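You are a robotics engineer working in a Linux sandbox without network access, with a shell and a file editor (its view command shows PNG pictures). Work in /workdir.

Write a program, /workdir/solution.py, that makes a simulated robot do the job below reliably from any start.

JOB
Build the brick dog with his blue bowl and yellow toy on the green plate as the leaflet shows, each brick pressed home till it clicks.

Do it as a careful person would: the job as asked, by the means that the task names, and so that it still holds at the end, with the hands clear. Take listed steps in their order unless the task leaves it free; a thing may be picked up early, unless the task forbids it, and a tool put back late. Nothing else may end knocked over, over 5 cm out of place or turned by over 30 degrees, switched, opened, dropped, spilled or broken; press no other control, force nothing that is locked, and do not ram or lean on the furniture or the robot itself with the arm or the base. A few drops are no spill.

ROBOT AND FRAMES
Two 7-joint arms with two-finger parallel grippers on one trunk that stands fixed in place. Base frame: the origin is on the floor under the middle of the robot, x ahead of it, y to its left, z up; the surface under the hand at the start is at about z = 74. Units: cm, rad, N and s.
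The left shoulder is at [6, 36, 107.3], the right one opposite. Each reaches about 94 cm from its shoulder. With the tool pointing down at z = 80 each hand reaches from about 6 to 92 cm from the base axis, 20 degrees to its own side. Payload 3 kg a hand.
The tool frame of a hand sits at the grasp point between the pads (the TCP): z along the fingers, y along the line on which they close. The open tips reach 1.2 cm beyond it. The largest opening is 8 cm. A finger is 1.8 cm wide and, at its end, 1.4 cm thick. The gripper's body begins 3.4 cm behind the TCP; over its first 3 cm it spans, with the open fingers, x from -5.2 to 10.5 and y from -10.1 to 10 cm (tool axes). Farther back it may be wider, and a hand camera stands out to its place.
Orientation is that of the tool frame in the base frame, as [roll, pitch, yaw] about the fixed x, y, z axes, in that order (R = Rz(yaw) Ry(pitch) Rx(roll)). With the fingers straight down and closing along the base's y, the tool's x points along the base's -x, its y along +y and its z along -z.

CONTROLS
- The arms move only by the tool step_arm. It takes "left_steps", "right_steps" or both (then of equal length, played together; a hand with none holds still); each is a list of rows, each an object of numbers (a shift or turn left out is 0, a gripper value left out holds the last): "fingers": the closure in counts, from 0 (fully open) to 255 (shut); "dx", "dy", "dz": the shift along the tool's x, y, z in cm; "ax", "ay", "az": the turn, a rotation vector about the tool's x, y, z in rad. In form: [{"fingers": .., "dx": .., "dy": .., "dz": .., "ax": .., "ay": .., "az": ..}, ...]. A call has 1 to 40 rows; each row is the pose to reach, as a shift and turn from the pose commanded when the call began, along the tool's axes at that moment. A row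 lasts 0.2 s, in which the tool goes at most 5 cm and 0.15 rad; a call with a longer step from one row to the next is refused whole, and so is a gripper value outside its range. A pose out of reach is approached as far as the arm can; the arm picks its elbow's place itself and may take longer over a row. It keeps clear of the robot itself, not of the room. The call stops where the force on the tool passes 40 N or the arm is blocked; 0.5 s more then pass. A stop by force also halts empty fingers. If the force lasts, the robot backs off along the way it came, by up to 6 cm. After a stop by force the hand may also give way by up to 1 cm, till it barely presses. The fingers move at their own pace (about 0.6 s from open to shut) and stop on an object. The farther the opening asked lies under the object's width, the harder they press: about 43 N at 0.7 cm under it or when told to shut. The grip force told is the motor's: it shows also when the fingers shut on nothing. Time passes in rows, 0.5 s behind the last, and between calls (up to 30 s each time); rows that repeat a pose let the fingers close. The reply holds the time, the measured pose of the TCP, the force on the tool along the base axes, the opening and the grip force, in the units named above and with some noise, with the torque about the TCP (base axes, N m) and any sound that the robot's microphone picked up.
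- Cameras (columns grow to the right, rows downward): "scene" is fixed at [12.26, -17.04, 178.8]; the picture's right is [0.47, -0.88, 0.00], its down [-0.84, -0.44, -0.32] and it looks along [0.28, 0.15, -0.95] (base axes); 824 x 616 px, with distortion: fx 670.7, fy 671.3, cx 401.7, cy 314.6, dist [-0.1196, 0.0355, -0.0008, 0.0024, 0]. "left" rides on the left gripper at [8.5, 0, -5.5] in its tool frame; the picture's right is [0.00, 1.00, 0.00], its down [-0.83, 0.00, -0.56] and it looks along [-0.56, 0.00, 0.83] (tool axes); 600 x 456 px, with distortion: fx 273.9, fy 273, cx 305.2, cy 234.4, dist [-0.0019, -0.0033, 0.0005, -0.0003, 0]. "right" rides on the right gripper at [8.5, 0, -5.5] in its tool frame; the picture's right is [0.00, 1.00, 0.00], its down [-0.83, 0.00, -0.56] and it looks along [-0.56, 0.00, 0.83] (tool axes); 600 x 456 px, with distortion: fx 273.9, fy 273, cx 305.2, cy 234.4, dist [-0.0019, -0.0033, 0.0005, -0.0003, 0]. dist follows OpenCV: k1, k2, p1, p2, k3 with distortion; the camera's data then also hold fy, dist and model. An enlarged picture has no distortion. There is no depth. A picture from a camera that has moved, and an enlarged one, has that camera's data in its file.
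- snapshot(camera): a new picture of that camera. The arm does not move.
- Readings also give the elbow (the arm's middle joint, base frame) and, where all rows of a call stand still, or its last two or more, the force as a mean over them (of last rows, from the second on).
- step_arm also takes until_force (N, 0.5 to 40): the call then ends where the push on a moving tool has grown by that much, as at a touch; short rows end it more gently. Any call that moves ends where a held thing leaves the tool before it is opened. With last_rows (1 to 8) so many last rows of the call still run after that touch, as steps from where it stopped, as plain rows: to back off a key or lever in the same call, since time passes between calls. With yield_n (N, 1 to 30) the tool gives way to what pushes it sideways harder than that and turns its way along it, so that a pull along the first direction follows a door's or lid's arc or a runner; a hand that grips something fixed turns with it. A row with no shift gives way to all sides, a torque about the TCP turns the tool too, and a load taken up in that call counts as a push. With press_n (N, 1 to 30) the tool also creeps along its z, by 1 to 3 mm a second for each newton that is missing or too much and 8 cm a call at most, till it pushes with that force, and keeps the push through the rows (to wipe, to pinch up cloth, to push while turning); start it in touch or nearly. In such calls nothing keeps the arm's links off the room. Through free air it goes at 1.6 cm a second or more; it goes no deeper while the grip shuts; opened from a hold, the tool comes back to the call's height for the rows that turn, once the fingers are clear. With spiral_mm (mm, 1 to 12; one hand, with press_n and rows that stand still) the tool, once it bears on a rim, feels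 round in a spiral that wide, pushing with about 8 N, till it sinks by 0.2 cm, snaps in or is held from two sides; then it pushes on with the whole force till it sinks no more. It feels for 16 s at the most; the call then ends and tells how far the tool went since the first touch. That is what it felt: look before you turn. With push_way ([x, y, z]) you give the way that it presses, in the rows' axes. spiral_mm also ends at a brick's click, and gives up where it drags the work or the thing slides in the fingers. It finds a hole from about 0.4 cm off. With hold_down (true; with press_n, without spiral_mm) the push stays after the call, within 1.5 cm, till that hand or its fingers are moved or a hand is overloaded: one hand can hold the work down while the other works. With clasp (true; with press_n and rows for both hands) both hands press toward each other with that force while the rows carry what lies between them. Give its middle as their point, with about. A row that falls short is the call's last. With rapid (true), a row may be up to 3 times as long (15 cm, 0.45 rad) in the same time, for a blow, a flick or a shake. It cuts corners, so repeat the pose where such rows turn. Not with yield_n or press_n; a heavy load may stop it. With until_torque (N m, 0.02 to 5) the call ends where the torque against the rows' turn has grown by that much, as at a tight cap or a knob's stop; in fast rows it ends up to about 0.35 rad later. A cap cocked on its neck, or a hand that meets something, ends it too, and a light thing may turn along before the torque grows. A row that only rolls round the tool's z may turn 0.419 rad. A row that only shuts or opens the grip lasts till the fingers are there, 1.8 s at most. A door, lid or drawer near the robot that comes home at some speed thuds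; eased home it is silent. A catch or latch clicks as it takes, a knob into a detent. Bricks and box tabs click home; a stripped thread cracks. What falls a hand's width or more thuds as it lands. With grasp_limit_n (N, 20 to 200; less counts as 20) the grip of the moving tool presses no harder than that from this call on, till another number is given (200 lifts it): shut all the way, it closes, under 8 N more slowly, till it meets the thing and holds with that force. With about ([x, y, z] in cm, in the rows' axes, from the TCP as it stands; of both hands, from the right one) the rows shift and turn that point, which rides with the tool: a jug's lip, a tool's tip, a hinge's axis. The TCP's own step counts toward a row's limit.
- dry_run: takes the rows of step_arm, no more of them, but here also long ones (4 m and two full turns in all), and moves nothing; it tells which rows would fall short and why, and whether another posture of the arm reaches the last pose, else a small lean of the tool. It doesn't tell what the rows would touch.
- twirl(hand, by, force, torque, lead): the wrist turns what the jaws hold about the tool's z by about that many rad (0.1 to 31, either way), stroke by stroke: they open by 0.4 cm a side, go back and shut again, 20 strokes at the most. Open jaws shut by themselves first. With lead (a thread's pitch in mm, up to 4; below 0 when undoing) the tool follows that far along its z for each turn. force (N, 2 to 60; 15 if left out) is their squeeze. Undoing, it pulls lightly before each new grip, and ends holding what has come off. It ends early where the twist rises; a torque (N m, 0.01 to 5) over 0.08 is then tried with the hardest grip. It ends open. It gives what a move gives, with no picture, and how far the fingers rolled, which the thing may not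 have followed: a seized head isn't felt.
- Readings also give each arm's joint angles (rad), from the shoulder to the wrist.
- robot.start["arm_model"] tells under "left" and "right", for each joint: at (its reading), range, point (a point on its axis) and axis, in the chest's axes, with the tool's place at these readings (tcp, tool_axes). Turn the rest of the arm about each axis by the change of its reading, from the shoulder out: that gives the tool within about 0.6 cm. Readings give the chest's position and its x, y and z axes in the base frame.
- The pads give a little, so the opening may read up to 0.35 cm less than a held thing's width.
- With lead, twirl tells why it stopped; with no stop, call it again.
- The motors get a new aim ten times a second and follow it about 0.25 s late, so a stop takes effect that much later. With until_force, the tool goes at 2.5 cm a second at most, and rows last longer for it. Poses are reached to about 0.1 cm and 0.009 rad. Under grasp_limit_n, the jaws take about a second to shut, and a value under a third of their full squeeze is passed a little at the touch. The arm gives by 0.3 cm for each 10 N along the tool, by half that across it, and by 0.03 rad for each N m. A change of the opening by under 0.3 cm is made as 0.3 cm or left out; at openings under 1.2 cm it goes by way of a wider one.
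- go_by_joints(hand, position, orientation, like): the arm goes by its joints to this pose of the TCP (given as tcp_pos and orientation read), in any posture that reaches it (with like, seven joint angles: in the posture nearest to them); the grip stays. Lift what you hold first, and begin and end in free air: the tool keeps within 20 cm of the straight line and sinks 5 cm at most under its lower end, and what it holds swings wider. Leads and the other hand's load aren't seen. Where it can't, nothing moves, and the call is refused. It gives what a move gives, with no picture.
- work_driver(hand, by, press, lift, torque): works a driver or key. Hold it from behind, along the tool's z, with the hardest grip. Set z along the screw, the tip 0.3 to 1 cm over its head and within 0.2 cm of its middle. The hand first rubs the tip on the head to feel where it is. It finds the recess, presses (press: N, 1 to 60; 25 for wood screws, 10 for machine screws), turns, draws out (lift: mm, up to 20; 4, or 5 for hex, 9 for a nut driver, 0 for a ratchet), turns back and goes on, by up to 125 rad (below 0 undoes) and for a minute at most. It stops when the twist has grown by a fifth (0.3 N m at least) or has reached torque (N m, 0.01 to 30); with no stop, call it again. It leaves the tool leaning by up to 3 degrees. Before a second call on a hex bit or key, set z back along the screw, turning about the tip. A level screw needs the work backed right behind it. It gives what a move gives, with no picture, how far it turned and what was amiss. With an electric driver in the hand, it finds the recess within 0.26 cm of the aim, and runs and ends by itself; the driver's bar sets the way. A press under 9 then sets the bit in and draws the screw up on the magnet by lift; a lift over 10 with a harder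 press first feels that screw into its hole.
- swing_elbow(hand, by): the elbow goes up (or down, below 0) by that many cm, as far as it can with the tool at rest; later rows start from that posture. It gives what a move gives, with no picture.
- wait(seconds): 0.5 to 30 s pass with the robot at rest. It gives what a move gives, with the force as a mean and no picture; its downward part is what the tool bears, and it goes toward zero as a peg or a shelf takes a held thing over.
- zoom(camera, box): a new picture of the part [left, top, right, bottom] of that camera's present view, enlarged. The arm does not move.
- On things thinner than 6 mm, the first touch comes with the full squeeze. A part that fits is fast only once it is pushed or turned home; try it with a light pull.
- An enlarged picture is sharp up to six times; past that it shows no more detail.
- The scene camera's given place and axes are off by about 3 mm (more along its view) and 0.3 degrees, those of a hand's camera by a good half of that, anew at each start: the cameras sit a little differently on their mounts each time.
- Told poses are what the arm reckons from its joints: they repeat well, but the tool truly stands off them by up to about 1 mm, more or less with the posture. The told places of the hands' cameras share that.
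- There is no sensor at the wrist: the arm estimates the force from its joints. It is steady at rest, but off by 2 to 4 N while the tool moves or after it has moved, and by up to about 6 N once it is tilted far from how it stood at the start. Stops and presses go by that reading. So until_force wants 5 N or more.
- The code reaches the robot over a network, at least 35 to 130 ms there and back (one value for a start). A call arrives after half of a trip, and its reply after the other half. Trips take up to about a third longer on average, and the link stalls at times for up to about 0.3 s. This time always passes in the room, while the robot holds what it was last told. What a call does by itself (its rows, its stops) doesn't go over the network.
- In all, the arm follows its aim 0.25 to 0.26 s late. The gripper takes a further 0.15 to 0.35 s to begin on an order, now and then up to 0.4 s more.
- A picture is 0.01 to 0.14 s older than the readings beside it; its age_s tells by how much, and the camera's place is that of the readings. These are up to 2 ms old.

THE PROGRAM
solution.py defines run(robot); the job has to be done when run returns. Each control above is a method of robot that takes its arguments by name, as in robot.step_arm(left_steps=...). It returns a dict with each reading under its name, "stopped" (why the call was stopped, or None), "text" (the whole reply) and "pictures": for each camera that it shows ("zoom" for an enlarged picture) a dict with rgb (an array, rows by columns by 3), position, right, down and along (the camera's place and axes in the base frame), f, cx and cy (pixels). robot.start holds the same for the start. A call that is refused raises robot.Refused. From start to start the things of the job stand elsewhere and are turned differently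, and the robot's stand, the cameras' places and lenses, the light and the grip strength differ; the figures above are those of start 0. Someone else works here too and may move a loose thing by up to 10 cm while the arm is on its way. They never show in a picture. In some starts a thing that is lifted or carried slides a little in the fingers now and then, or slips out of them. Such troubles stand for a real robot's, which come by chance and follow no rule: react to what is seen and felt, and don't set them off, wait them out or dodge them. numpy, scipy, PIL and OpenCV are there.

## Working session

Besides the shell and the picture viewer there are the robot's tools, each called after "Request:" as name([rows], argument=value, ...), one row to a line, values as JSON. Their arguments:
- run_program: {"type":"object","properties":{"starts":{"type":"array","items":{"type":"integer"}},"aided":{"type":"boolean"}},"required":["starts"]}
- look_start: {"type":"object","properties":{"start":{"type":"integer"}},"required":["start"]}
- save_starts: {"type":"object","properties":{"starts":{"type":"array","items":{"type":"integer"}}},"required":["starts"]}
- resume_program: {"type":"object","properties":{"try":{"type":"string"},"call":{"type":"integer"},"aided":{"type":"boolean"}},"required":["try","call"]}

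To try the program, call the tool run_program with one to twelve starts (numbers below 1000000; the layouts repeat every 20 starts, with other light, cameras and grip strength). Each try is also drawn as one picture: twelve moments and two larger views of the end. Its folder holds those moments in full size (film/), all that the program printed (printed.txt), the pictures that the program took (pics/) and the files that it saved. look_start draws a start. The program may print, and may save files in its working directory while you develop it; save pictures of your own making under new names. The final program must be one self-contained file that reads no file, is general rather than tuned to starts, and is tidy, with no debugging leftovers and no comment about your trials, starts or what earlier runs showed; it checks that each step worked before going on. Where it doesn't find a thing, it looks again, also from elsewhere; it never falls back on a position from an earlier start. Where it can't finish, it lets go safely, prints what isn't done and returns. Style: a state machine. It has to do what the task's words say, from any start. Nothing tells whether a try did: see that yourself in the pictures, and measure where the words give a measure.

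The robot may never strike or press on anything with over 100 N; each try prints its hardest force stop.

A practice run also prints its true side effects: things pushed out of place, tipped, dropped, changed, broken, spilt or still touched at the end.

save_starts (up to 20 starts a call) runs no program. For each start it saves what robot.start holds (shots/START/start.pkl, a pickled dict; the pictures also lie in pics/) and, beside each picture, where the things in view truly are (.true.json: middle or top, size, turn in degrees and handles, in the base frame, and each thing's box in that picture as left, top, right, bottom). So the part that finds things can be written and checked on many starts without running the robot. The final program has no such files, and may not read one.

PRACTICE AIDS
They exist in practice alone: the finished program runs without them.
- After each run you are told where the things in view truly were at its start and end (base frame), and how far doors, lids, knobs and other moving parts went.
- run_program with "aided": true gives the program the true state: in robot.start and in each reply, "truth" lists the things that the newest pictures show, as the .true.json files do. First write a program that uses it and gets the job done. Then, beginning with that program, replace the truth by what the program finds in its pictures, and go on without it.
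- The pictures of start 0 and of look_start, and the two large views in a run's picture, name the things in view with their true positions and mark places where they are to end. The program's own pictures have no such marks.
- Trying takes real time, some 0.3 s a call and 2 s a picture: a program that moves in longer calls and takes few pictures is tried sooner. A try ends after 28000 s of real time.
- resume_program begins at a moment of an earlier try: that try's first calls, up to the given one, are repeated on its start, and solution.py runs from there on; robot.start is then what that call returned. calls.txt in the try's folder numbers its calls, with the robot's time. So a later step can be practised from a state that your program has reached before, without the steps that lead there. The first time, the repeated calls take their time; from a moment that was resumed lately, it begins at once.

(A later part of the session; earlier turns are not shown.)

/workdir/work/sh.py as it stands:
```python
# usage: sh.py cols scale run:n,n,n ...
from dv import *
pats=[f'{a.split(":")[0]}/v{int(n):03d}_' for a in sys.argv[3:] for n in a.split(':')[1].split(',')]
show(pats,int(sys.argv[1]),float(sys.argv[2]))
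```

Request:
run_program(starts=[25,26,28,29,30,31,33,34,35,36,38,39])

```text
start 25: the program crashed; ended at 253 s after 210 calls; force stops 0; side effects: none; picture: runs/030_start25/film.png
truly, at the start (base frame, cm): green base plate middle [49.5, -8.8, 74.5], turned -108.0 degrees; white two-by-two brick middle [55.6, -23.6, 75.2], turned 151.0 degrees; white two-by-two brick middle [67.9, -8.8, 75.2], turned -125.0 degrees; blue two-by-two brick middle [40.7, -24.5, 75.2], turned -126.0 degrees; yellow two-by-two brick middle [70.2, 21.5, 75.2], turned 41.0 degrees; brown two-by-eight building plate middle [58.3, -48.1, 74.5], turned -16.0 degrees; orange two-by-two building plate middle [35.8, 7.7, 74.5], turned -45.0 degrees; brown two-by-four brick middle [66.3, -26.7, 75.2], turned 163.0 degrees; white two-by-two brick middle [74.7, -36.1, 75.2], turned 114.0 degrees; brown two-by-two brick middle [46.7, 23.8, 75.2], turned 0.0 degrees; black two-by-two building plate middle [52.1, 6.2, 74.5], turned -151.0 degrees; red two-by-two building plate middle [52.9, -32.1, 74.5], turned -126.0 degrees; brown one-by-two brick middle [54.6, 22.5, 75.2], turned 95.0 degrees; beige two-by-three brick middle [53.5, 15.9, 75.2], turned 132.0 degrees; white one-by-two building plate middle [60.9, -7.8, 74.5], turned 112.0 degrees; black one-by-two building plate middle [62.9, 13.7, 74.5], turned 176.0 degrees
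truly, at the end (base frame, cm): green base plate middle [49.5, -8.9, 74.5], turned -107.0 degrees; white two-by-two brick middle [47.7, -15.1, 75.8], turned 163.0 degrees; white two-by-two brick middle [50.5, -5.9, 75.8], turned -107.0 degrees; blue two-by-two brick middle [48.8, -0.3, 75.8], turned -17.0 degrees; yellow two-by-two brick middle [54.9, -2.2, 75.8], turned 73.0 degrees; brown two-by-eight building plate middle [54.2, -30.3, 75.4], turned 18.0 degrees; orange two-by-two building plate middle [48.8, -0.4, 77.1], turned -17.0 degrees; brown two-by-four brick middle [66.3, -26.7, 75.2], turned 163.0 degrees; white two-by-two brick middle [74.7, -36.1, 75.2], turned 114.0 degrees; brown two-by-two brick middle [46.7, 23.8, 75.2], turned 0.0 degrees; black two-by-two building plate middle [52.1, 6.2, 74.5], turned -151.0 degrees; red two-by-two building plate middle [52.9, -32.1, 74.5], turned -126.0 degrees; brown one-by-two brick middle [54.6, 22.5, 75.2], turned 95.0 degrees; beige two-by-three brick middle [53.5, 15.9, 75.2], turned 132.0 degrees; white one-by-two building plate middle [60.9, -7.8, 74.5], turned 112.0 degrees; black one-by-two building plate middle [62.9, 13.7, 74.5], turned 176.0 degrees
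Traceback (most recent call last):
  File "solution.py", line 2278, in run
    _run(robot)
    ~~~~^^^^^^^
  File "solution.py", line 2183, in run
    Job(robot).run()
    ~~~~~~~~~~~~~~^^
  File "solution.py", line 1613, in run
    state = self.attend(state)
  File "solution.py", line 2265, in attend
    try: new = _attend(self, state)
               ~~~~~~~^^^^^^^^^^^^^
  File "solution.py", line 1617, in attend
    return getattr(self, state.name.lower())()
           ~~~~~~~~~~~~~~~~~~~~~~~~~~~~~~~~~^^
  File "solution.py", line 1912, in approach
    found = [other for other in self.examine(plan.arm, thing, thing.kind) if other.kind == thing.kind and other.placed]
                                ~~~~~~~~~~~~^^^^^^^^^^^^^^^^^^^^^^^^^^^^^
  File "solution.py", line 1665, in examine
    fallen = room.fallen(tints, kind, wanted, [thing, there] if there else [thing])
  File "solution.py", line 2203, in g
    r = f(*a, **k); after(r, *a, **k); return r
  File "solution.py", line 1068, in fallen
    parts.append(recognise_fallen(tints, patch, kind, floors, guesses, doubt))
                 ~~~~~~~~~~~~~~~~^^^^^^^^^^^^^^^^^^^^^^^^^^^^^^^^^^^^^^^^^^^^
  File "solution.py", line 731, in recognise_fallen
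    swept = [sweep(tints.view, mask, kind, rest, floor) for floor in floors for rest in rests_of(kind, np.pi / 10)]
             ~~~~~^^^^^^^^^^^^^^^^^^^^^^^^^^^^^^^^^^^^^
  File "solution.py", line 648, in sweep
    cells = np.int32(np.round((places - places.min(0)) / GRID))
                                        ~~~~~~~~~~^^^
ValueError: zero-size array to reduction operation minimum which has no identity

start 26: the program ran to its end; ended at 724 s after 581 calls; force stops 0; side effects: none; picture: runs/030_start26/film.png
truly, at the start (base frame, cm): green base plate middle [47.2, -16.0, 74.5], turned 162.0 degrees; white two-by-two brick middle [38.3, -44.8, 75.2], turned -4.0 degrees; white two-by-two brick middle [33.0, -19.6, 75.2], turned -100.0 degrees; blue two-by-two brick middle [46.5, -27.9, 75.2], turned 108.0 degrees; yellow two-by-two brick middle [63.6, -2.6, 75.2], turned 132.0 degrees; brown two-by-eight building plate middle [52.3, -34.9, 74.5], turned -162.0 degrees; orange two-by-two building plate middle [40.6, 30.6, 74.5], turned -64.0 degrees; brown two-by-four brick middle [33.5, -37.8, 75.2], turned -42.0 degrees; white two-by-two brick middle [39.9, -2.6, 75.2], turned 112.0 degrees; brown two-by-two brick middle [49.3, -3.4, 75.2], turned -161.0 degrees; black two-by-two building plate middle [39.9, 7.9, 74.5], turned -112.0 degrees; red two-by-two building plate middle [53.6, -49.5, 74.5], turned 21.0 degrees; brown one-by-two brick middle [44.3, 17.1, 75.2], turned -157.0 degrees; beige two-by-three brick middle [50.1, 3.4, 75.2], turned -18.0 degrees; white one-by-two building plate middle [55.0, -4.6, 74.5], turned 8.0 degrees; black one-by-two building plate middle [48.2, 10.4, 74.5], turned 96.0 degrees
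truly, at the end (base frame, cm): green base plate middle [46.8, -16.2, 74.5], turned 164.0 degrees; white two-by-two brick middle [46.8, -16.2, 78.4], turned 74.0 degrees; white two-by-two brick middle [52.9, -18.0, 75.8], turned -106.0 degrees; blue two-by-two brick middle [38.2, -17.0, 75.8], turned -106.0 degrees; yellow two-by-two brick middle [40.0, -10.9, 75.8], turned 164.0 degrees; brown two-by-eight building plate middle [48.3, -16.6, 77.1], turned 164.0 degrees; orange two-by-two building plate middle [38.2, -17.0, 77.1], turned -106.0 degrees; brown two-by-four brick middle [51.4, -17.5, 78.4], turned -16.0 degrees; white two-by-two brick middle [43.7, -15.3, 75.8], turned 74.0 degrees; brown two-by-two brick middle [43.7, -15.3, 78.4], turned 164.0 degrees; black two-by-two building plate middle [49.9, -17.1, 79.7], turned -106.0 degrees; red two-by-two building plate middle [43.7, -15.3, 79.7], turned 74.0 degrees; brown one-by-two brick middle [53.7, -18.2, 80.3], turned 74.0 degrees; beige two-by-three brick middle [43.0, -15.1, 80.9], turned -16.0 degrees; white one-by-two building plate middle [53.7, -18.2, 81.6], turned 73.0 degrees; black one-by-two building plate middle [41.4, -14.6, 82.2], turned -106.0 degrees
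The dog, his bowl and his toy are built.

start 28: the program ran to its end; ended at 655 s after 531 calls; force stops 0; side effects: none; picture: runs/030_start28/film.png
truly, at the start (base frame, cm): green base plate middle [42.0, -13.4, 74.5], turned -92.0 degrees; white two-by-two brick middle [44.8, -37.4, 75.2], turned -160.0 degrees; white two-by-two brick middle [59.6, -38.6, 75.2], turned 132.0 degrees; blue two-by-two brick middle [32.3, -55.9, 75.2], turned 26.0 degrees; yellow two-by-two brick middle [52.3, -5.8, 75.2], turned -98.0 degrees; brown two-by-eight building plate middle [56.2, -22.1, 74.5], turned 114.0 degrees; orange two-by-two building plate middle [51.6, 11.2, 74.5], turned 62.0 degrees; brown two-by-four brick middle [30.6, -20.2, 75.2], turned 48.0 degrees; white two-by-two brick middle [33.8, -32.7, 75.2], turned 15.0 degrees; brown two-by-two brick middle [34.5, 1.9, 75.2], turned -164.0 degrees; black two-by-two building plate middle [34.5, 30.0, 74.5], turned -118.0 degrees; red two-by-two building plate middle [52.2, -49.6, 74.5], turned -32.0 degrees; brown one-by-two brick middle [54.5, 3.7, 75.2], turned 171.0 degrees; beige two-by-three brick middle [38.5, 14.2, 75.2], turned 82.0 degrees; white one-by-two building plate middle [46.2, -47.5, 74.5], turned 176.0 degrees; black one-by-two building plate middle [30.9, 14.3, 74.5], turned -38.0 degrees
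truly, at the end (base frame, cm): green base plate middle [42.2, -13.7, 74.5], turned -92.0 degrees; white two-by-two brick middle [42.0, -20.1, 75.8], turned -92.0 degrees; white two-by-two brick middle [42.4, -10.5, 75.8], turned 178.0 degrees; blue two-by-two brick middle [39.3, -5.6, 75.8], turned 88.0 degrees; yellow two-by-two brick middle [45.7, -5.9, 75.8], turned 178.0 degrees; brown two-by-eight building plate middle [42.2, -15.3, 77.1], turned 88.0 degrees; orange two-by-two building plate middle [39.3, -5.6, 77.1], turned 88.0 degrees; brown two-by-four brick middle [42.1, -18.5, 78.4], turned 88.0 degrees; white two-by-two brick middle [42.2, -13.7, 78.4], turned 88.0 degrees; brown two-by-two brick middle [42.4, -10.5, 78.4], turned 178.0 degrees; black two-by-two building plate middle [42.1, -16.9, 79.7], turned -92.0 degrees; red two-by-two building plate middle [42.4, -10.5, 79.6], turned 88.0 degrees; brown one-by-two brick middle [42.0, -20.9, 80.3], turned 178.0 degrees; beige two-by-three brick middle [42.4, -9.7, 80.9], turned 88.0 degrees; white one-by-two building plate middle [42.0, -20.9, 81.6], turned 178.0 degrees; black one-by-two building plate middle [42.4, -8.2, 82.2], turned -2.0 degrees
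The dog, his bowl and his toy are built.

start 29: the program ran to its end; ended at 538 s after 478 calls; force stops 0; side effects: none; picture: runs/030_start29/film.png
truly, at the start (base frame, cm): green base plate middle [55.4, -3.0, 74.5], turned -98.0 degrees; white two-by-two brick middle [65.4, -20.2, 75.2], turned 106.0 degrees; white two-by-two brick middle [61.3, -29.9, 75.2], turned 133.0 degrees; blue two-by-two brick middle [37.0, -28.5, 75.2], turned -82.0 degrees; yellow two-by-two brick middle [42.2, -0.4, 75.2], turned -59.0 degrees; brown two-by-eight building plate middle [59.2, -41.4, 74.5], turned -177.0 degrees; orange two-by-two building plate middle [48.6, 13.8, 74.5], turned -9.0 degrees; brown two-by-four brick middle [57.4, -21.4, 75.2], turned -152.0 degrees; white two-by-two brick middle [43.2, -28.4, 75.2], turned -17.0 degrees; brown two-by-two brick middle [68.5, -7.3, 75.2], turned 27.0 degrees; black two-by-two building plate middle [45.9, 33.5, 74.5], turned -135.0 degrees; red two-by-two building plate middle [48.9, -46.9, 74.5], turned -63.0 degrees; brown one-by-two brick middle [65.8, 8.9, 75.2], turned -141.0 degrees; beige two-by-three brick middle [55.7, 14.6, 75.2], turned 97.0 degrees; white one-by-two building plate middle [48.7, -36.4, 74.5], turned 113.0 degrees; black one-by-two building plate middle [54.7, 25.3, 74.5], turned -103.0 degrees
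truly, at the end (base frame, cm): green base plate middle [55.7, -3.0, 74.5], turned -97.0 degrees; white two-by-two brick middle [55.0, -9.3, 75.8], turned 173.0 degrees; white two-by-two brick middle [56.1, 0.2, 75.8], turned 173.0 degrees; blue two-by-two brick middle [53.5, 5.4, 75.8], turned -7.0 degrees; yellow two-by-two brick middle [59.9, 4.6, 75.8], turned -97.0 degrees; brown two-by-eight building plate middle [55.5, -4.6, 77.1], turned -97.0 degrees; orange two-by-two building plate middle [53.5, 5.4, 77.1], turned -7.0 degrees; brown two-by-four brick middle [55.1, -7.7, 78.4], turned -97.0 degrees; white two-by-two brick middle [55.7, -3.0, 78.4], turned -7.0 degrees; brown two-by-two brick middle [56.1, 0.2, 82.9], turned 83.0 degrees; black two-by-two building plate middle [55.3, -6.1, 79.7], turned 173.0 degrees; red two-by-two building plate middle [56.1, 0.2, 79.7], turned -7.0 degrees; brown one-by-two brick middle [54.9, -10.1, 80.3], turned 173.0 degrees; beige two-by-three brick middle [56.2, 1.0, 80.9], turned 83.0 degrees; white one-by-two building plate middle [54.9, -10.1, 81.6], turned 173.0 degrees; black one-by-two building plate middle [56.4, 2.6, 82.2], turned 173.0 degrees
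The dog, his bowl and his toy are built.

start 30: the program ran to its end; ended at 961 s after 776 calls; force stops 0; side effects: none; picture: runs/030_start30/film.png
truly, at the start (base frame, cm): green base plate middle [62.7, -16.9, 74.5], turned 87.0 degrees; white two-by-two brick middle [43.6, -23.8, 75.2], turned -50.0 degrees; white two-by-two brick middle [54.7, 5.9, 75.2], turned 123.0 degrees; blue two-by-two brick middle [36.8, -6.8, 75.2], turned 53.0 degrees; yellow two-by-two brick middle [35.3, -0.6, 75.2], turned 53.0 degrees; brown two-by-eight building plate middle [50.6, -28.7, 74.5], turned 92.0 degrees; orange two-by-two building plate middle [40.8, 48.1, 74.5], turned 48.0 degrees; brown two-by-four brick middle [46.8, 5.8, 75.2], turned -149.0 degrees; white two-by-two brick middle [46.6, -12.1, 75.2], turned 92.0 degrees; brown two-by-two brick middle [54.4, 33.4, 75.2], turned -146.0 degrees; black two-by-two building plate middle [44.9, 14.7, 74.5], turned 46.0 degrees; red two-by-two building plate middle [29.8, -9.9, 74.5], turned -16.0 degrees; brown one-by-two brick middle [61.3, 11.1, 75.2], turned 149.0 degrees; beige two-by-three brick middle [37.6, 18.0, 75.2], turned -2.0 degrees; white one-by-two building plate middle [41.3, -18.0, 74.5], turned 96.0 degrees; black one-by-two building plate middle [60.2, 22.7, 74.5], turned -72.0 degrees
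truly, at the end (base frame, cm): green base plate middle [60.6, -17.8, 74.5], turned 80.0 degrees; white two-by-two brick middle [60.6, -17.8, 78.4], turned -100.0 degrees; white two-by-two brick middle [61.1, -14.7, 75.8], turned 80.0 degrees; blue two-by-two brick middle [58.8, -9.4, 75.8], turned 80.0 degrees; yellow two-by-two brick middle [65.1, -10.5, 75.8], turned -100.0 degrees; brown two-by-eight building plate middle [60.3, -19.4, 77.1], turned 80.0 degrees; orange two-by-two building plate middle [58.8, -9.4, 77.1], turned -100.0 degrees; brown two-by-four brick middle [59.7, -22.5, 78.4], turned -100.0 degrees; white two-by-two brick middle [59.5, -24.1, 75.8], turned 80.0 degrees; brown two-by-two brick middle [61.1, -14.7, 78.4], turned 170.0 degrees; black two-by-two building plate middle [60.0, -21.0, 79.7], turned -10.0 degrees; red two-by-two building plate middle [61.1, -14.7, 79.7], turned -10.0 degrees; brown one-by-two brick middle [59.3, -24.9, 80.3], turned 170.0 degrees; beige two-by-three brick middle [61.3, -13.9, 80.9], turned -100.0 degrees; white one-by-two building plate middle [59.3, -24.9, 81.6], turned -10.0 degrees; black one-by-two building plate middle [61.6, -12.3, 82.3], turned -10.0 degrees
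The white 1x2 plate has not stayed on.
The dog, his bowl and his toy are built.

start 31: the program ran to its end; ended at 921 s after 743 calls; force stops 0; side effects: none; picture: runs/030_start31/film.png
truly, at the start (base frame, cm): green base plate middle [41.9, -31.3, 74.5], turned -175.0 degrees; white two-by-two brick middle [51.0, -1.4, 75.2], turned -18.0 degrees; white two-by-two brick middle [27.8, -33.1, 75.2], turned -45.0 degrees; blue two-by-two brick middle [57.7, -33.1, 75.2], turned -35.0 degrees; yellow two-by-two brick middle [28.9, -0.4, 75.2], turned -51.0 degrees; brown two-by-eight building plate middle [41.8, -47.7, 74.5], turned 169.0 degrees; orange two-by-two building plate middle [35.7, 30.3, 74.5], turned -38.0 degrees; brown two-by-four brick middle [47.7, -18.0, 75.2], turned 162.0 degrees; white two-by-two brick middle [40.6, -3.3, 75.2], turned -120.0 degrees; brown two-by-two brick middle [58.4, -0.7, 75.2], turned -92.0 degrees; black two-by-two building plate middle [31.6, 6.1, 74.5], turned -171.0 degrees; red two-by-two building plate middle [54.8, -46.7, 74.5], turned -169.0 degrees; brown one-by-two brick middle [36.5, 16.7, 75.2], turned 96.0 degrees; beige two-by-three brick middle [46.3, 14.9, 75.2], turned -52.0 degrees; white one-by-two building plate middle [37.1, -19.5, 74.5], turned 169.0 degrees; black one-by-two building plate middle [41.0, 2.7, 74.5], turned 141.0 degrees
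truly, at the end (base frame, cm): green base plate middle [41.8, -31.1, 74.5], turned -176.0 degrees; white two-by-two brick middle [45.0, -30.9, 75.8], turned 4.0 degrees; white two-by-two brick middle [41.8, -31.1, 78.4], turned -176.0 degrees; blue two-by-two brick middle [49.6, -27.4, 75.8], turned 4.0 degrees; yellow two-by-two brick middle [50.0, -33.8, 75.8], turned -86.0 degrees; brown two-by-eight building plate middle [40.2, -31.2, 77.1], turned -176.0 degrees; orange two-by-two building plate middle [49.6, -27.4, 77.1], turned -86.0 degrees; brown two-by-four brick middle [37.0, -31.4, 78.4], turned -176.0 degrees; white two-by-two brick middle [35.4, -31.5, 75.8], turned -176.0 degrees; brown two-by-two brick middle [45.1, -30.9, 78.5], turned -86.0 degrees; black two-by-two building plate middle [38.6, -31.3, 79.7], turned 94.0 degrees; red two-by-two building plate middle [45.2, -30.9, 79.8], turned -176.0 degrees; brown one-by-two brick middle [34.7, -31.5, 80.3], turned 94.0 degrees; beige two-by-three brick middle [46.1, -30.8, 81.0], turned -176.0 degrees; white one-by-two building plate middle [34.6, -31.5, 81.6], turned 94.0 degrees; black one-by-two building plate middle [56.3, -25.5, 74.5], turned 90.0 degrees
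Not done, since too many tries. Still to go on: black 1x2 plate, brown 2x2 brick, black 1x2 brick.

start 33: the program ran to its end; ended at 217 s after 194 calls; force stops 0; side effects: none; picture: runs/030_start33/film.png
truly, at the start (base frame, cm): green base plate middle [46.2, -14.8, 74.5], turned -166.0 degrees; white two-by-two brick middle [65.2, -25.3, 75.2], turned -6.0 degrees; white two-by-two brick middle [37.7, -54.1, 75.2], turned -149.0 degrees; blue two-by-two brick middle [33.1, -37.8, 75.2], turned 173.0 degrees; yellow two-by-two brick middle [69.8, 4.1, 75.2], turned -70.0 degrees; brown two-by-eight building plate middle [54.4, -51.9, 74.5], turned -173.0 degrees; orange two-by-two building plate middle [44.2, -33.7, 74.5], turned -177.0 degrees; brown two-by-four brick middle [46.0, -43.7, 75.2], turned -46.0 degrees; white two-by-two brick middle [33.4, -26.8, 75.2], turned -59.0 degrees; brown two-by-two brick middle [61.1, 14.2, 75.2], turned -127.0 degrees; black two-by-two building plate middle [61.0, 1.0, 74.5], turned -3.0 degrees; red two-by-two building plate middle [35.4, -45.2, 74.5], turned 67.0 degrees; brown one-by-two brick middle [41.0, -1.5, 75.2], turned 43.0 degrees; beige two-by-three brick middle [49.2, 23.6, 75.2], turned 68.0 degrees; white one-by-two building plate middle [65.2, -34.8, 74.5], turned -176.0 degrees; black one-by-two building plate middle [39.7, 16.3, 74.5], turned 12.0 degrees
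truly, at the end (base frame, cm): green base plate middle [46.2, -14.8, 74.5], turned -166.0 degrees; white two-by-two brick middle [40.0, -16.3, 75.8], turned 104.0 degrees; white two-by-two brick middle [49.3, -14.0, 75.8], turned -76.0 degrees; blue two-by-two brick middle [33.1, -37.8, 75.2], turned 173.0 degrees; yellow two-by-two brick middle [69.8, 4.1, 75.2], turned -70.0 degrees; brown two-by-eight building plate middle [54.4, -51.9, 74.5], turned -173.0 degrees; orange two-by-two building plate middle [44.2, -33.7, 74.5], turned -177.0 degrees; brown two-by-four brick middle [46.0, -43.7, 75.2], turned -46.0 degrees; white two-by-two brick middle [33.4, -26.8, 75.2], turned -59.0 degrees; brown two-by-two brick middle [61.1, 14.2, 75.2], turned -127.0 degrees; black two-by-two building plate middle [61.0, 1.0, 74.5], turned -3.0 degrees; red two-by-two building plate middle [35.4, -45.2, 74.5], turned 67.0 degrees; brown one-by-two brick middle [41.0, -1.5, 75.2], turned 43.0 degrees; beige two-by-three brick middle [49.2, 23.6, 75.2], turned 68.0 degrees; white one-by-two building plate middle [65.2, -34.8, 74.5], turned -176.0 degrees; black one-by-two building plate middle [39.7, 16.3, 74.5], turned 12.0 degrees
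Not done, since the green plate is not to be found. Still to go on: yellow 2x2 brick, blue 2x2 brick, orange 2x2 plate, brown 2x8 plate, brown 2x4 brick, white 2x2 brick, brown 2x2 brick, black 2x2 plate, red 2x2 plate, brown 1x2 brick, beige 2x3 brick, white 1x2 plate, black 1x2 plate, brown 2x2 brick, black 1x2 brick.

start 34: the program ran to its end; ended at 757 s after 533 calls; force stops 0; side effects: none; picture: runs/030_start34/film.png
truly, at the start (base frame, cm): green base plate middle [49.3, -30.4, 74.5], turned -174.0 degrees; white two-by-two brick middle [60.6, -59.3, 75.2], turned 99.0 degrees; white two-by-two brick middle [35.4, -36.8, 75.2], turned -2.0 degrees; blue two-by-two brick middle [55.0, -67.0, 75.2], turned -174.0 degrees; yellow two-by-two brick middle [33.2, -15.7, 75.2], turned 99.0 degrees; brown two-by-eight building plate middle [61.3, -46.2, 74.5], turned -141.0 degrees; orange two-by-two building plate middle [49.7, -7.8, 74.5], turned 53.0 degrees; brown two-by-four brick middle [32.0, -26.8, 75.2], turned 43.0 degrees; white two-by-two brick middle [28.1, -52.4, 75.2], turned 62.0 degrees; brown two-by-two brick middle [59.7, -7.4, 75.2], turned 79.0 degrees; black two-by-two building plate middle [35.6, 21.3, 74.5], turned 68.0 degrees; red two-by-two building plate middle [45.9, -42.4, 74.5], turned 93.0 degrees; brown one-by-two brick middle [28.9, -2.9, 75.2], turned -84.0 degrees; beige two-by-three brick middle [38.4, -9.4, 75.2], turned 52.0 degrees; white one-by-two building plate middle [49.6, -16.9, 74.5], turned 15.0 degrees; black one-by-two building plate middle [48.9, 24.6, 74.5], turned 105.0 degrees
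truly, at the end (base frame, cm): green base plate middle [49.2, -30.4, 74.5], turned -173.0 degrees; white two-by-two brick middle [55.6, -29.6, 75.8], turned 97.0 degrees; white two-by-two brick middle [46.0, -30.7, 75.8], turned 7.0 degrees; blue two-by-two brick middle [41.6, -34.5, 75.8], turned 97.0 degrees; yellow two-by-two brick middle [40.9, -28.1, 75.8], turned -173.0 degrees; brown two-by-eight building plate middle [50.8, -30.2, 77.1], turned -173.0 degrees; orange two-by-two building plate middle [41.6, -34.5, 77.1], turned 7.0 degrees; brown two-by-four brick middle [54.0, -29.8, 78.4], turned 7.0 degrees; white two-by-two brick middle [49.2, -30.4, 78.4], turned 97.0 degrees; brown two-by-two brick middle [46.0, -30.7, 78.4], turned 97.0 degrees; black two-by-two building plate middle [52.4, -30.0, 79.7], turned 97.0 degrees; red two-by-two building plate middle [46.0, -30.7, 79.7], turned 7.0 degrees; brown one-by-two brick middle [56.4, -29.5, 80.3], turned -83.0 degrees; beige two-by-three brick middle [45.2, -30.8, 80.9], turned 7.0 degrees; white one-by-two building plate middle [56.4, -29.5, 81.6], turned 97.0 degrees; black one-by-two building plate middle [43.7, -31.0, 82.2], turned -83.0 degrees
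The dog, his bowl and his toy are built.

start 35: the program ran to its end; ended at 601 s after 522 calls; force stops 0; side effects: none; picture: runs/030_start35/film.png
truly, at the start (base frame, cm): green base plate middle [40.3, -17.5, 74.5], turned -100.0 degrees; white two-by-two brick middle [47.7, -31.6, 75.2], turned 71.0 degrees; white two-by-two brick middle [37.0, -39.2, 75.2], turned -60.0 degrees; blue two-by-two brick middle [33.1, -31.4, 75.2], turned 9.0 degrees; yellow two-by-two brick middle [65.1, 8.0, 75.2], turned 49.0 degrees; brown two-by-eight building plate middle [60.2, -43.1, 74.5], turned 73.0 degrees; orange two-by-two building plate middle [29.9, 26.7, 74.5], turned -114.0 degrees; brown two-by-four brick middle [28.8, -53.8, 75.2], turned 23.0 degrees; white two-by-two brick middle [51.0, -14.5, 75.2], turned -18.0 degrees; brown two-by-two brick middle [44.6, 10.5, 75.2], turned 4.0 degrees; black two-by-two building plate middle [29.3, 17.6, 74.5], turned -159.0 degrees; red two-by-two building plate middle [37.7, -60.0, 74.5], turned -24.0 degrees; brown one-by-two brick middle [36.1, -2.7, 75.2], turned 76.0 degrees; beige two-by-three brick middle [44.6, 1.0, 75.2], turned 32.0 degrees; white one-by-two building plate middle [43.5, -38.2, 74.5], turned -81.0 degrees; black one-by-two building plate middle [54.5, 17.2, 74.5], turned 99.0 degrees
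truly, at the end (base frame, cm): green base plate middle [40.6, -18.1, 74.5], turned -99.0 degrees; white two-by-two brick middle [41.1, -14.9, 75.8], turned 81.0 degrees; white two-by-two brick middle [40.6, -18.1, 78.4], turned -9.0 degrees; blue two-by-two brick middle [38.7, -9.7, 75.8], turned 171.0 degrees; yellow two-by-two brick middle [45.1, -10.7, 75.8], turned 81.0 degrees; brown two-by-eight building plate middle [40.4, -19.7, 77.1], turned 81.0 degrees; orange two-by-two building plate middle [38.7, -9.7, 77.1], turned -99.0 degrees; brown two-by-four brick middle [39.9, -22.8, 78.4], turned 81.0 degrees; white two-by-two brick middle [39.6, -24.4, 75.8], turned -99.0 degrees; brown two-by-two brick middle [41.1, -14.9, 78.4], turned -9.0 degrees; black two-by-two building plate middle [40.1, -21.3, 79.7], turned 171.0 degrees; red two-by-two building plate middle [41.1, -14.9, 79.7], turned 81.0 degrees; brown one-by-two brick middle [39.5, -25.2, 80.3], turned -9.0 degrees; beige two-by-three brick middle [41.3, -14.2, 80.9], turned 81.0 degrees; white one-by-two building plate middle [39.5, -25.2, 81.6], turned -9.0 degrees; black one-by-two building plate middle [41.5, -12.6, 82.2], turned -9.0 degrees
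The dog, his bowl and his toy are built.

start 36: the program ran to its end; ended at 285 s after 234 calls; force stops 0; side effects: none; picture: runs/030_start36/film.png
truly, at the start (base frame, cm): green base plate middle [49.5, -18.6, 74.5], turned -25.0 degrees; white two-by-two brick middle [71.7, -33.6, 75.2], turned 149.0 degrees; white two-by-two brick middle [76.1, -41.1, 75.2], turned -148.0 degrees; blue two-by-two brick middle [54.5, -32.3, 75.2], turned -153.0 degrees; yellow two-by-two brick middle [68.0, -11.8, 75.2], turned 3.0 degrees; brown two-by-eight building plate middle [73.0, -21.0, 74.5], turned -148.0 degrees; orange two-by-two building plate middle [49.1, -0.5, 74.5], turned 150.0 degrees; brown two-by-four brick middle [44.4, -37.3, 75.2], turned 166.0 degrees; white two-by-two brick middle [47.3, -49.9, 75.2], turned 76.0 degrees; brown two-by-two brick middle [47.2, 30.7, 75.2], turned 85.0 degrees; black two-by-two building plate middle [53.2, 6.4, 74.5], turned -16.0 degrees; red two-by-two building plate middle [63.7, -41.2, 74.5], turned 11.0 degrees; brown one-by-two brick middle [55.7, 11.2, 75.2], turned -13.0 degrees; beige two-by-three brick middle [58.7, -2.9, 75.2], turned -1.0 degrees; white one-by-two building plate middle [72.3, -4.3, 74.5], turned 33.0 degrees; black one-by-two building plate middle [70.0, 15.1, 74.5], turned 28.0 degrees
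truly, at the end (base frame, cm): green base plate middle [49.4, -18.6, 74.5], turned -26.0 degrees; white two-by-two brick middle [55.2, -21.3, 75.8], turned 64.0 degrees; white two-by-two brick middle [76.1, -41.1, 75.2], turned -148.0 degrees; blue two-by-two brick middle [40.8, -18.0, 75.8], turned -26.0 degrees; yellow two-by-two brick middle [43.6, -12.2, 75.8], turned 64.0 degrees; brown two-by-eight building plate middle [57.9, -35.1, 74.5], turned -135.0 degrees; orange two-by-two building plate middle [40.8, -18.0, 77.1], turned -115.0 degrees; brown two-by-four brick middle [44.4, -37.3, 75.2], turned 166.0 degrees; white two-by-two brick middle [46.5, -17.2, 75.8], turned 155.0 degrees; brown two-by-two brick middle [47.2, 30.7, 75.2], turned 85.0 degrees; black two-by-two building plate middle [53.2, 6.4, 74.5], turned -16.0 degrees; red two-by-two building plate middle [63.7, -41.2, 74.5], turned 11.0 degrees; brown one-by-two brick middle [55.7, 11.2, 75.2], turned -13.0 degrees; beige two-by-three brick middle [58.7, -2.9, 75.2], turned -1.0 degrees; white one-by-two building plate middle [72.3, -4.3, 74.5], turned 33.0 degrees; black one-by-two building plate middle [70.0, 15.1, 74.5], turned 28.0 degrees
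Not done, since the green plate is not to be found. Still to go on: brown 2x8 plate, brown 2x4 brick, white 2x2 brick, brown 2x2 brick, black 2x2 plate, red 2x2 plate, brown 1x2 brick, beige 2x3 brick, white 1x2 plate, black 1x2 plate, brown 2x2 brick, black 1x2 brick.

start 38: the program ran to its end; ended at 633 s after 547 calls; force stops 0; side effects: none; picture: runs/030_start38/film.png
truly, at the start (base frame, cm): green base plate middle [47.2, -14.8, 74.5], turned 97.0 degrees; white two-by-two brick middle [43.1, -40.3, 75.2], turned 15.0 degrees; white two-by-two brick middle [50.1, 0.1, 75.2], turned -138.0 degrees; blue two-by-two brick middle [52.7, -37.0, 75.2], turned 152.0 degrees; yellow two-by-two brick middle [54.1, 28.6, 75.2], turned 163.0 degrees; brown two-by-eight building plate middle [61.8, -17.9, 74.5], turned 158.0 degrees; orange two-by-two building plate middle [65.0, 21.9, 74.5], turned -83.0 degrees; brown two-by-four brick middle [61.4, -5.8, 75.2], turned -21.0 degrees; white two-by-two brick middle [33.2, -18.7, 75.2], turned 67.0 degrees; brown two-by-two brick middle [46.3, 36.8, 75.2], turned 92.0 degrees; black two-by-two building plate middle [56.1, 0.3, 74.5], turned -104.0 degrees; red two-by-two building plate middle [43.4, -33.3, 74.5], turned 159.0 degrees; brown one-by-two brick middle [65.8, 6.1, 75.2], turned -88.0 degrees; beige two-by-three brick middle [42.8, 6.1, 75.2], turned 14.0 degrees; white one-by-two building plate middle [36.3, -42.8, 74.5], turned 138.0 degrees; black one-by-two building plate middle [51.8, 15.5, 74.5], turned -179.0 degrees
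truly, at the end (base frame, cm): green base plate middle [47.4, -14.4, 74.5], turned 97.0 degrees; white two-by-two brick middle [47.4, -14.4, 78.4], turned 97.0 degrees; white two-by-two brick middle [47.8, -17.6, 75.8], turned -173.0 degrees; blue two-by-two brick middle [51.6, -22.0, 75.8], turned 97.0 degrees; yellow two-by-two brick middle [45.2, -22.8, 75.8], turned 97.0 degrees; brown two-by-eight building plate middle [47.2, -12.9, 77.1], turned -83.0 degrees; orange two-by-two building plate middle [51.6, -22.0, 77.1], turned -83.0 degrees; brown two-by-four brick middle [46.8, -9.7, 78.4], turned -83.0 degrees; white two-by-two brick middle [46.7, -8.1, 75.8], turned -173.0 degrees; brown two-by-two brick middle [47.8, -17.6, 82.9], turned 7.0 degrees; black two-by-two building plate middle [47.0, -11.3, 79.7], turned -83.0 degrees; red two-by-two building plate middle [47.8, -17.6, 79.6], turned -173.0 degrees; brown one-by-two brick middle [46.5, -7.3, 80.3], turned -173.0 degrees; beige two-by-three brick middle [47.9, -18.4, 80.9], turned -83.0 degrees; white one-by-two building plate middle [46.5, -7.3, 81.6], turned -173.0 degrees; black one-by-two building plate middle [48.1, -20.0, 82.2], turned -173.0 degrees
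The dog, his bowl and his toy are built.

start 39: the program ran to its end; ended at 576 s after 472 calls; force stops 0; side effects: none; picture: runs/030_start39/film.png
truly, at the start (base frame, cm): green base plate middle [58.2, -13.0, 74.5], turned -172.0 degrees; white two-by-two brick middle [39.4, -27.8, 75.2], turned 130.0 degrees; white two-by-two brick middle [32.5, -0.3, 75.2], turned 73.0 degrees; blue two-by-two brick middle [33.1, -27.4, 75.2], turned 54.0 degrees; yellow two-by-two brick middle [51.4, 15.2, 75.2], turned -120.0 degrees; brown two-by-eight building plate middle [63.0, -38.5, 74.5], turned -87.0 degrees; orange two-by-two building plate middle [35.7, 22.1, 74.5], turned -63.0 degrees; brown two-by-four brick middle [63.8, -26.4, 75.2], turned 54.0 degrees; white two-by-two brick middle [45.5, -26.6, 75.2], turned -161.0 degrees; brown two-by-two brick middle [62.8, 1.1, 75.2], turned -139.0 degrees; black two-by-two building plate middle [50.7, -2.1, 74.5], turned -43.0 degrees; red two-by-two building plate middle [38.3, -6.9, 74.5], turned -87.0 degrees; brown one-by-two brick middle [40.3, 0.7, 75.2], turned 55.0 degrees; beige two-by-three brick middle [65.0, 27.3, 75.2], turned -110.0 degrees; white one-by-two building plate middle [55.5, -29.9, 74.5], turned -92.0 degrees; black one-by-two building plate middle [33.5, 7.5, 74.5], turned -36.0 degrees
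truly, at the end (base frame, cm): green base plate middle [58.3, -12.9, 74.5], turned -170.0 degrees; white two-by-two brick middle [55.1, -13.4, 75.8], turned 100.0 degrees; white two-by-two brick middle [58.3, -12.9, 78.4], turned 10.0 degrees; blue two-by-two brick middle [50.9, -17.4, 75.8], turned 100.0 degrees; yellow two-by-two brick middle [49.8, -11.1, 75.8], turned -80.0 degrees; brown two-by-eight building plate middle [59.8, -12.6, 77.1], turned 10.0 degrees; orange two-by-two building plate middle [50.9, -17.4, 77.1], turned -80.0 degrees; brown two-by-four brick middle [63.0, -12.1, 78.4], turned 10.0 degrees; white two-by-two brick middle [64.6, -11.8, 75.8], turned -170.0 degrees; brown two-by-two brick middle [55.1, -13.4, 78.4], turned -170.0 degrees; black two-by-two building plate middle [61.4, -12.4, 79.7], turned 10.0 degrees; red two-by-two building plate middle [55.1, -13.4, 79.7], turned -170.0 degrees; brown one-by-two brick middle [65.4, -11.7, 80.3], turned 100.0 degrees; beige two-by-three brick middle [54.3, -13.6, 80.9], turned -170.0 degrees; white one-by-two building plate middle [65.4, -11.7, 81.6], turned -80.0 degrees; black one-by-two building plate middle [52.8, -13.8, 82.2], turned 100.0 degrees
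The dog, his bowl and his toy are built.
```

```bash
cd /workdir/work; cat lg.sh; grep -nE "^ *[0-9.]+ [A-Z_]+ |found|PRINT|UNWIND" ../runs/030_start33/log.txt | tail -50 | cut -c1-170
```

```text
#!/bin/bash
# lg.sh run_start from,to [exclude]
sed -n "$2p" /workdir/runs/$1/log.txt | grep -v "${3:-mount\|found\|pic}" | sed 's/; the commanded pose.*got//; s/stopped in row/stop/; s/(the readings.*//; s/ rows ->//; s/err mm//; s/mrad//' | tr -s ' ' | cut -c1-${4:-135}
118:  57.1 APPROACH 1 white 2x2 brick
123:  60.3 GRASP 1 white 2x2 brick
131:  66.9 CARRY 1 white 2x2 brick
135:  70.2     found ('[46.13 -14.81 73.99 y14.1]', 'agree 0.93 area 143')
137:  70.2 ALIGN 1 white 2x2 brick
148:  73.4 PRESS 1 white 2x2 brick
156:  83.5 VERIFY 1 white 2x2 brick
159:  83.5 PRINT 2 of 17: the white 2x2 brick is home.
161:  83.5     found ('[46.13 -14.81 73.98 y13.9]', 'agree 0.94 area 185')
162:  83.5 CHOOSE 2 yellow 2x2 brick
164:  83.5 APPROACH 2 yellow 2x2 brick
171:  94.3     found None
172:  94.3 SURVEY 2 yellow 2x2 brick
183: 105.3     found ('[46.05 -14.78 73.99 y13.8]', 'agree 0.98 area 187')
186: 105.3     found ('[46.03 -14.78 73.99 y13.8]', 'agree 0.98 area 187')
190: 105.3     found ('[46.07 -14.73 73.96 y13.9]', 'agree 0.98 area 183')
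202: 113.0 CHOOSE 2 yellow 2x2 brick
204: 113.0 APPROACH 2 yellow 2x2 brick
210: 117.3     found None
211: 117.3 SURVEY 2 yellow 2x2 brick
222: 127.9     found ('[46.23 -14.41 73.95 y13.7]', 'agree 0.98 area 185')
225: 127.9     found ('[46.07 -14.71 74.01 y13.8]', 'agree 0.98 area 208')
229: 127.9     found ('[46.09 -14.66 74.00 y13.9]', 'agree 0.98 area 204')
239: 135.1 CHOOSE 2 yellow 2x2 brick
241: 135.1 APPROACH 2 yellow 2x2 brick
247: 139.2     found None
248: 139.2 SURVEY 2 yellow 2x2 brick
259: 151.1     found ('[46.03 -14.81 73.99 y13.6]', 'agree 0.98 area 174')
262: 151.1     found ('[46.01 -14.81 73.99 y13.7]', 'agree 0.98 area 174')
266: 151.1     found ('[46.04 -14.74 73.99 y13.9]', 'agree 0.98 area 170')
282: 158.9 CHOOSE 2 yellow 2x2 brick
284: 158.9 APPROACH 2 yellow 2x2 brick
290: 163.2     found None
291: 163.2 SURVEY 2 yellow 2x2 brick
302: 175.7     found ('[46.05 -14.80 74.00 y13.8]', 'agree 0.98 area 186')
305: 175.7     found ('[46.05 -14.82 74.00 y13.8]', 'agree 0.97 area 186')
309: 175.7     found ('[46.10 -14.77 73.97 y13.8]', 'agree 0.98 area 183')
323: 184.4 CHOOSE 2 yellow 2x2 brick
325: 184.4 APPROACH 2 yellow 2x2 brick
331: 188.7     found None
332: 188.7 SURVEY 2 yellow 2x2 brick
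343: 200.2     found ('[46.24 -14.46 73.97 y13.7]', 'agree 0.98 area 178')
346: 200.2     found ('[46.09 -14.75 74.00 y13.8]', 'agree 0.97 area 208')
350: 200.2     found ('[46.11 -14.69 73.99 y13.8]', 'agree 0.98 area 204')
364: 208.6 CHOOSE 2 yellow 2x2 brick
366: 208.6 APPROACH 2 yellow 2x2 brick
372: 212.9     found None
373: 212.9 SURVEY 2 yellow 2x2 brick
375: 212.9 GIVE_UP 2 yellow 2x2 brick
376: 212.9 PRINT Not done, since the green plate is not to be found. Still to go on: yellow 2x2 brick, blue 2x2 brick, orange 2x2 plate, brown 2x8 plate, brown 2x4 brick,
```

```bash
cd /workdir/work && grep -nE "^ *[0-9.]+ [A-Z_]+ |found|PRINT|UNWIND" ../runs/030_start36/log.txt | tail -36 | cut -c1-170; grep -c UNWIND ../runs/030_*/log.txt
```

```text
269: 151.5 PRINT 4 of 17: the blue 2x2 brick is home.
273: 151.5     found ('[48.83 -18.37 73.93 y154.5]', 'agree 0.91 area 123')
274: 151.5 CHOOSE 4 orange 2x2 plate
276: 151.5 APPROACH 4 orange 2x2 plate
285: 154.1 RECOVER 4 orange 2x2 plate
290: 159.7 CHOOSE 4 orange 2x2 plate
292: 159.7 APPROACH 4 orange 2x2 plate
300: 164.0 GRASP 4 orange 2x2 plate
308: 172.2 CARRY 4 orange 2x2 plate
314: 175.8     found ('[48.84 -18.37 73.99 y154.6]', 'agree 0.90 area 111')
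316: 175.8 ALIGN 4 orange 2x2 plate
327: 179.3 PRESS 4 orange 2x2 plate
336: 191.2 VERIFY 4 orange 2x2 plate
339: 191.2 PRINT 5 of 17: the orange 2x2 plate is home.
343: 191.2     found ('[48.88 -18.39 73.97 y154.3]', 'agree 0.90 area 115')
344: 191.2 CHOOSE 5 brown 2x8 plate
346: 191.2 APPROACH 5 brown 2x8 plate
353: 195.6 GRASP 5 brown 2x8 plate
361: 203.9 CARRY 5 brown 2x8 plate
367: 206.7     found ('[49.78 -18.82 73.96 y154.3]', 'agree 0.93 area 148')
368: 206.7 SURVEY 5 brown 2x8 plate
379: 217.7     found ('[49.74 -18.68 73.97 y154.5]', 'agree 0.94 area 198')
382: 217.7     found None
384: 217.7 SURVEY 5 brown 2x8 plate
395: 229.4     found None
397: 229.4 SURVEY 5 brown 2x8 plate
408: 242.8     found None
410: 242.8 SURVEY 5 brown 2x8 plate
421: 255.3     found ('[49.77 -18.64 73.99 y154.4]', 'agree 0.95 area 197')
424: 255.3     found None
426: 255.3 SURVEY 5 brown 2x8 plate
437: 267.1     found None
439: 267.1 SURVEY 5 brown 2x8 plate
441: 267.1 GIVE_UP 5 brown 2x8 plate
442: 267.1 PRINT Not done, since the green plate is not to be found. Still to go on: brown 2x8 plate, brown 2x4 brick, white 2x2 brick, brown 2x2 brick, black 2x2 plate, 
443: 267.1 SET_DOWN 5 brown 2x8 plate
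../runs/030_start25/log.txt:0
../runs/030_start26/log.txt:0
../runs/030_start28/log.txt:3
../runs/030_start29/log.txt:0
../runs/030_start30/log.txt:0
../runs/030_start31/log.txt:4
../runs/030_start33/log.txt:0
../runs/030_start34/log.txt:0
../runs/030_start35/log.txt:1
../runs/030_start36/log.txt:0
../runs/030_start38/log.txt:0
../runs/030_start39/log.txt:0
```

```bash
cd /workdir/work && ./lg.sh 030_start33 164,172 zzz; ./lg.sh 030_start36 100,125 zzz;  ./lg.sh 030_start36 361,398 "rows"
```

```text
 83.5 APPROACH 2 yellow 2x2 brick
 90.3 r 27 [ 36. -54. 108.] h-0 [ 0. -0.2 0.1] [2 0 4] F [-0.7, 1.8, 0.7] o 4.09 j0.1/0.1/-0.6 
 94.3 l 17 [69.64 4.22 82.86] h-71 [-0.1 -0.8 -0.1] [ 2 0 -4] F [-0.8, 0.3, 0.1] o 4.79 j-0.1/0.1/-0.8 
 94.3 pic v048_2_APPROACH
 94.3 model [46.13 -14.80 74.00 y15.7] mm[0. 0.1 0.2] [ 1 2 31] sup 0.47
 94.3 model [47.29 -12.84 73.98 y-170.7] mm[-0.5 -1.1 -0.2] [0 0 4] sup 0.36
 94.3 model [47.24 -13.25 73.99 y11.7] mm[-0.7 -2.9 -0.1] [ 1 0 46] sup 0.44
 94.3 found None
 94.3 SURVEY 2 yellow 2x2 brick
 49.6 ALIGN 0 white 2x2 brick
 49.6 pic v036_0_ALIGN_z
 49.6 load mm[-0. -0. -0.] [0 0 0] sup 0.90 in hand [ 0. -0.09 2.13]
 49.6 mount [ 8.47 0.08 -5.69] [-468. -469. 1519.]
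 51.5 r 4 [ 55.65 -21.6 79.63] h-25 [ 0.5 -0.2 -0.3] [0 3 0] F [0.2, -0.3, 1.1] o 3.09 j-0.3/0.4/0.5 
 53.1 r 5 [ 55.65 -21.6 77.63] h-25 [-0.1 0.1 0.6] [0 3 0] F [-0.8, 0.3, 0.1] o 3.09 j-0.3/0.4/0.4 until
 53.1 pic v037_0_ALIGN_z
 53.1 load mm[-0.1 -0. 0. ] [0 0 0] sup 0.91 in hand [ 0.01 -0.05 2.13]
 53.1 mount [ 8.47 0.1 -5.69] [-468. -469. 1519.]
 53.1 pic v038_0_ALIGN
 53.1 model [49.89 -18.86 73.72 y154.6] mm[-0.3 -0.5 -0.5] [0 1 0] sup 0.93
 53.1 PRESS 0 white 2x2 brick
 55.0 r 4 [ 55.69 -21.58 77.19] h-25 [-0.1 -0.3 -0. ] [-1 4 1] F [0.3, 0.5, 0.7] o 3.09 j-0.3/0.4/0.4 
 56.2 r 3 [ 55.69 -21.58 76.74] h-25 [-0.8 0.3 -0.7] [-1 4 1] F [0.4, 0.4, 2.3] o 3.09 j-0.3/0.4/0.4 
 59.0 r 11 [ 55.69 -21.58 76.71] h-25 [-1. 0.1 -1. ] [0 4 1] F [0.6, 0.4, 2.9] o 3.09 j-0.3/0.4/0.4 
 60.4 r 4 [ 55.53 -21.63 76.14] h-25 [-1.6 0.9 -4. ] [-7 -2 1] F [2.7, 1.3, 8.1] o 3.09 j-0.3/0.4/0.4 click 
 61.4 r 2 [ 55.69 -21.58 76.51] h-25 [-0.2 -0.5 -0.3] [-5 0 1] F [0.4, 1.1, 0.6] o 3.09 j-0.3/0.4/0.4 
 62.6 r 1 [ 55.69 -21.58 76.51] h-25 [-0.3 -0.4 -0.3] [-3 0 1] F [0.6, 1.3, 0.3] o 4.1 j-0.3/0.4/0.4 
 64.0 r 4 [ 55.7 -21.6 83.52] h-25 [-0.2 0.1 0. ] [-4 0 0] F [0.4, -1.2, -0.5] o 4.1 j-0.4/0.3/0.5 
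 64.0 VERIFY 0 white 2x2 brick
 64.0 pic v039_0_VERIFY
 64.0 model [49.84 -18.88 73.76 y154.6] mm[0.3 0.5 0.4] [ 0 -1 1] sup 0.86
 64.0 PRINT 1 of 17: the white 2x2 brick is home.
 64.0 model [49.84 -18.88 73.76 y154.6] mm[0.3 0.5 0.4] [-1 -1 0] sup 0.92
 64.0 found ('[49.84 -18.88 73.76 y154.6]', 'agree 0.99 area 123')
 64.0 CHOOSE 1 white 2x2 brick
 203.9 CARRY 5 brown 2x8 plate
 206.7 pic v082_5_CARRY
 206.7 model [48.85 -18.37 73.95 y154.3] mm[ 0.3 -0.1 -0.1] [0 0 0] sup 0.43
 206.7 model [49.78 -18.82 73.96 y154.3] mm[ 0.1 -0. -0.4] [ 0 -1 0] sup 0.90
 206.7 model [48.05 -17.99 73.97 y154.3] mm[-1. -0. -0.3] [0 0 0] sup 0.47
 206.7 found ('[49.78 -18.82 73.96 y154.3]', 'agree 0.93 area 148')
 206.7 SURVEY 5 brown 2x8 plate
 211.5 pic v083_5_SURVEY
 211.5 pic v084_5_SURVEY
 217.7 pic v085_5_SURVEY
 217.7 pic v086_5_SURVEY
 217.7 model [49.74 -18.68 73.97 y154.5] mm[ 1.9 1.6 -0.3] [ 0 -1 2] sup 0.69
 217.7 model [49.49 -19.24 73.97 y154.5] mm[ 1.7 -0.8 -0.3] [ 1 -1 2] sup 0.56
 217.7 found ('[49.74 -18.68 73.97 y154.5]', 'agree 0.94 area 198')
 217.7 pic v087_5_SURVEY
 217.7 model [49.74 -18.68 73.97 y154.5] mm[0. 0. 0.] [0 0 0] sup 0.00
 217.7 found None
 217.7 things Counter({'brown 2x2 brick': 2, 'lump': 2, 'beige 2x3 brick': 1, 'white 2x2 brick': 1, 'brown 2x4 brick': 1, 'red 2x2 plat
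 217.7 SURVEY 5 brown 2x8 plate
 224.1 pic v088_5_SURVEY
 224.1 pic v089_5_SURVEY
 229.4 pic v090_5_SURVEY
 229.4 pic v091_5_SURVEY
 229.4 model [50.27 -17.68 73.99 y165.7] mm[-0.8 -0.9 -0.1] [ 0 0 11] sup 0.34
 229.4 model [48.89 -17.39 74.00 y165.1] mm[ 0. -0.1 -0. ] [0 0 0] sup 0.29
 229.4 found None
 229.4 things Counter({'brown 2x2 brick': 2, 'lump': 2, 'beige 2x3 brick': 1, 'white 2x2 brick': 1, 'brown 2x4 brick': 1, 'red 2x2 plat
 229.4 SURVEY 5 brown 2x8 plate
```

```bash
cd /workdir/work && grep -nE "found|^ *[0-9.]+ [A-Z_]+ " ../runs/030_start36/log.txt | sed -n 5,50p | cut -c1-110; python sh.py 3 0.8 030_start33:48 030_start36:82,87,90,91 030_start36:39
```

```text
76:  32.3 CHOOSE 0 white 2x2 brick
78:  32.3 APPROACH 0 white 2x2 brick
86:  36.0 GRASP 0 white 2x2 brick
94:  46.4 CARRY 0 white 2x2 brick
98:  49.6     found ('[49.84 -18.89 73.54 y154.6]', 'agree 0.99 area 127')
100:  49.6 ALIGN 0 white 2x2 brick
111:  53.1 PRESS 0 white 2x2 brick
119:  64.0 VERIFY 0 white 2x2 brick
122:  64.0 PRINT 1 of 17: the white 2x2 brick is home.
124:  64.0     found ('[49.84 -18.88 73.76 y154.6]', 'agree 0.99 area 123')
125:  64.0 CHOOSE 1 white 2x2 brick
127:  64.0 APPROACH 1 white 2x2 brick
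133:  67.4 GRASP 1 white 2x2 brick
141:  74.8 CARRY 1 white 2x2 brick
145:  78.2     found ('[49.83 -18.95 73.73 y154.5]', 'agree 1.00 area 140')
147:  78.2 ALIGN 1 white 2x2 brick
158:  81.7 PRESS 1 white 2x2 brick
167:  93.5 VERIFY 1 white 2x2 brick
170:  93.5 PRINT 2 of 17: the white 2x2 brick is home.
172:  93.5     found ('[49.79 -18.84 73.90 y154.8]', 'agree 0.98 area 183')
173:  93.5 CHOOSE 2 yellow 2x2 brick
175:  93.5 APPROACH 2 yellow 2x2 brick
180:  95.9 GRASP 2 yellow 2x2 brick
188: 102.8 CARRY 2 yellow 2x2 brick
194: 105.5     found ('[49.59 -18.18 73.90 y154.8]', 'agree 0.97 area 188')
196: 105.5 ALIGN 2 yellow 2x2 brick
207: 109.1 PRESS 2 yellow 2x2 brick
216: 120.9 VERIFY 2 yellow 2x2 brick
219: 120.9 PRINT 3 of 17: the yellow 2x2 brick is home.
221: 120.9     found ('[49.50 -18.21 73.94 y154.6]', 'agree 0.96 area 197')
222: 120.9 CHOOSE 3 blue 2x2 brick
224: 120.9 APPROACH 3 blue 2x2 brick
229: 123.5 GRASP 3 blue 2x2 brick
237: 130.5 CARRY 3 blue 2x2 brick
243: 134.9     found ('[48.86 -18.36 73.94 y154.6]', 'agree 0.89 area 111')
245: 134.9 ALIGN 3 blue 2x2 brick
256: 138.7 PRESS 3 blue 2x2 brick
266: 151.5 VERIFY 3 blue 2x2 brick
269: 151.5 PRINT 4 of 17: the blue 2x2 brick is home.
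273: 151.5     found ('[48.83 -18.37 73.93 y154.5]', 'agree 0.91 area 123')
274: 151.5 CHOOSE 4 orange 2x2 plate
276: 151.5 APPROACH 4 orange 2x2 plate
285: 154.1 RECOVER 4 orange 2x2 plate
290: 159.7 CHOOSE 4 orange 2x2 plate
292: 159.7 APPROACH 4 orange 2x2 plate
300: 164.0 GRASP 4 orange 2x2 plate
```

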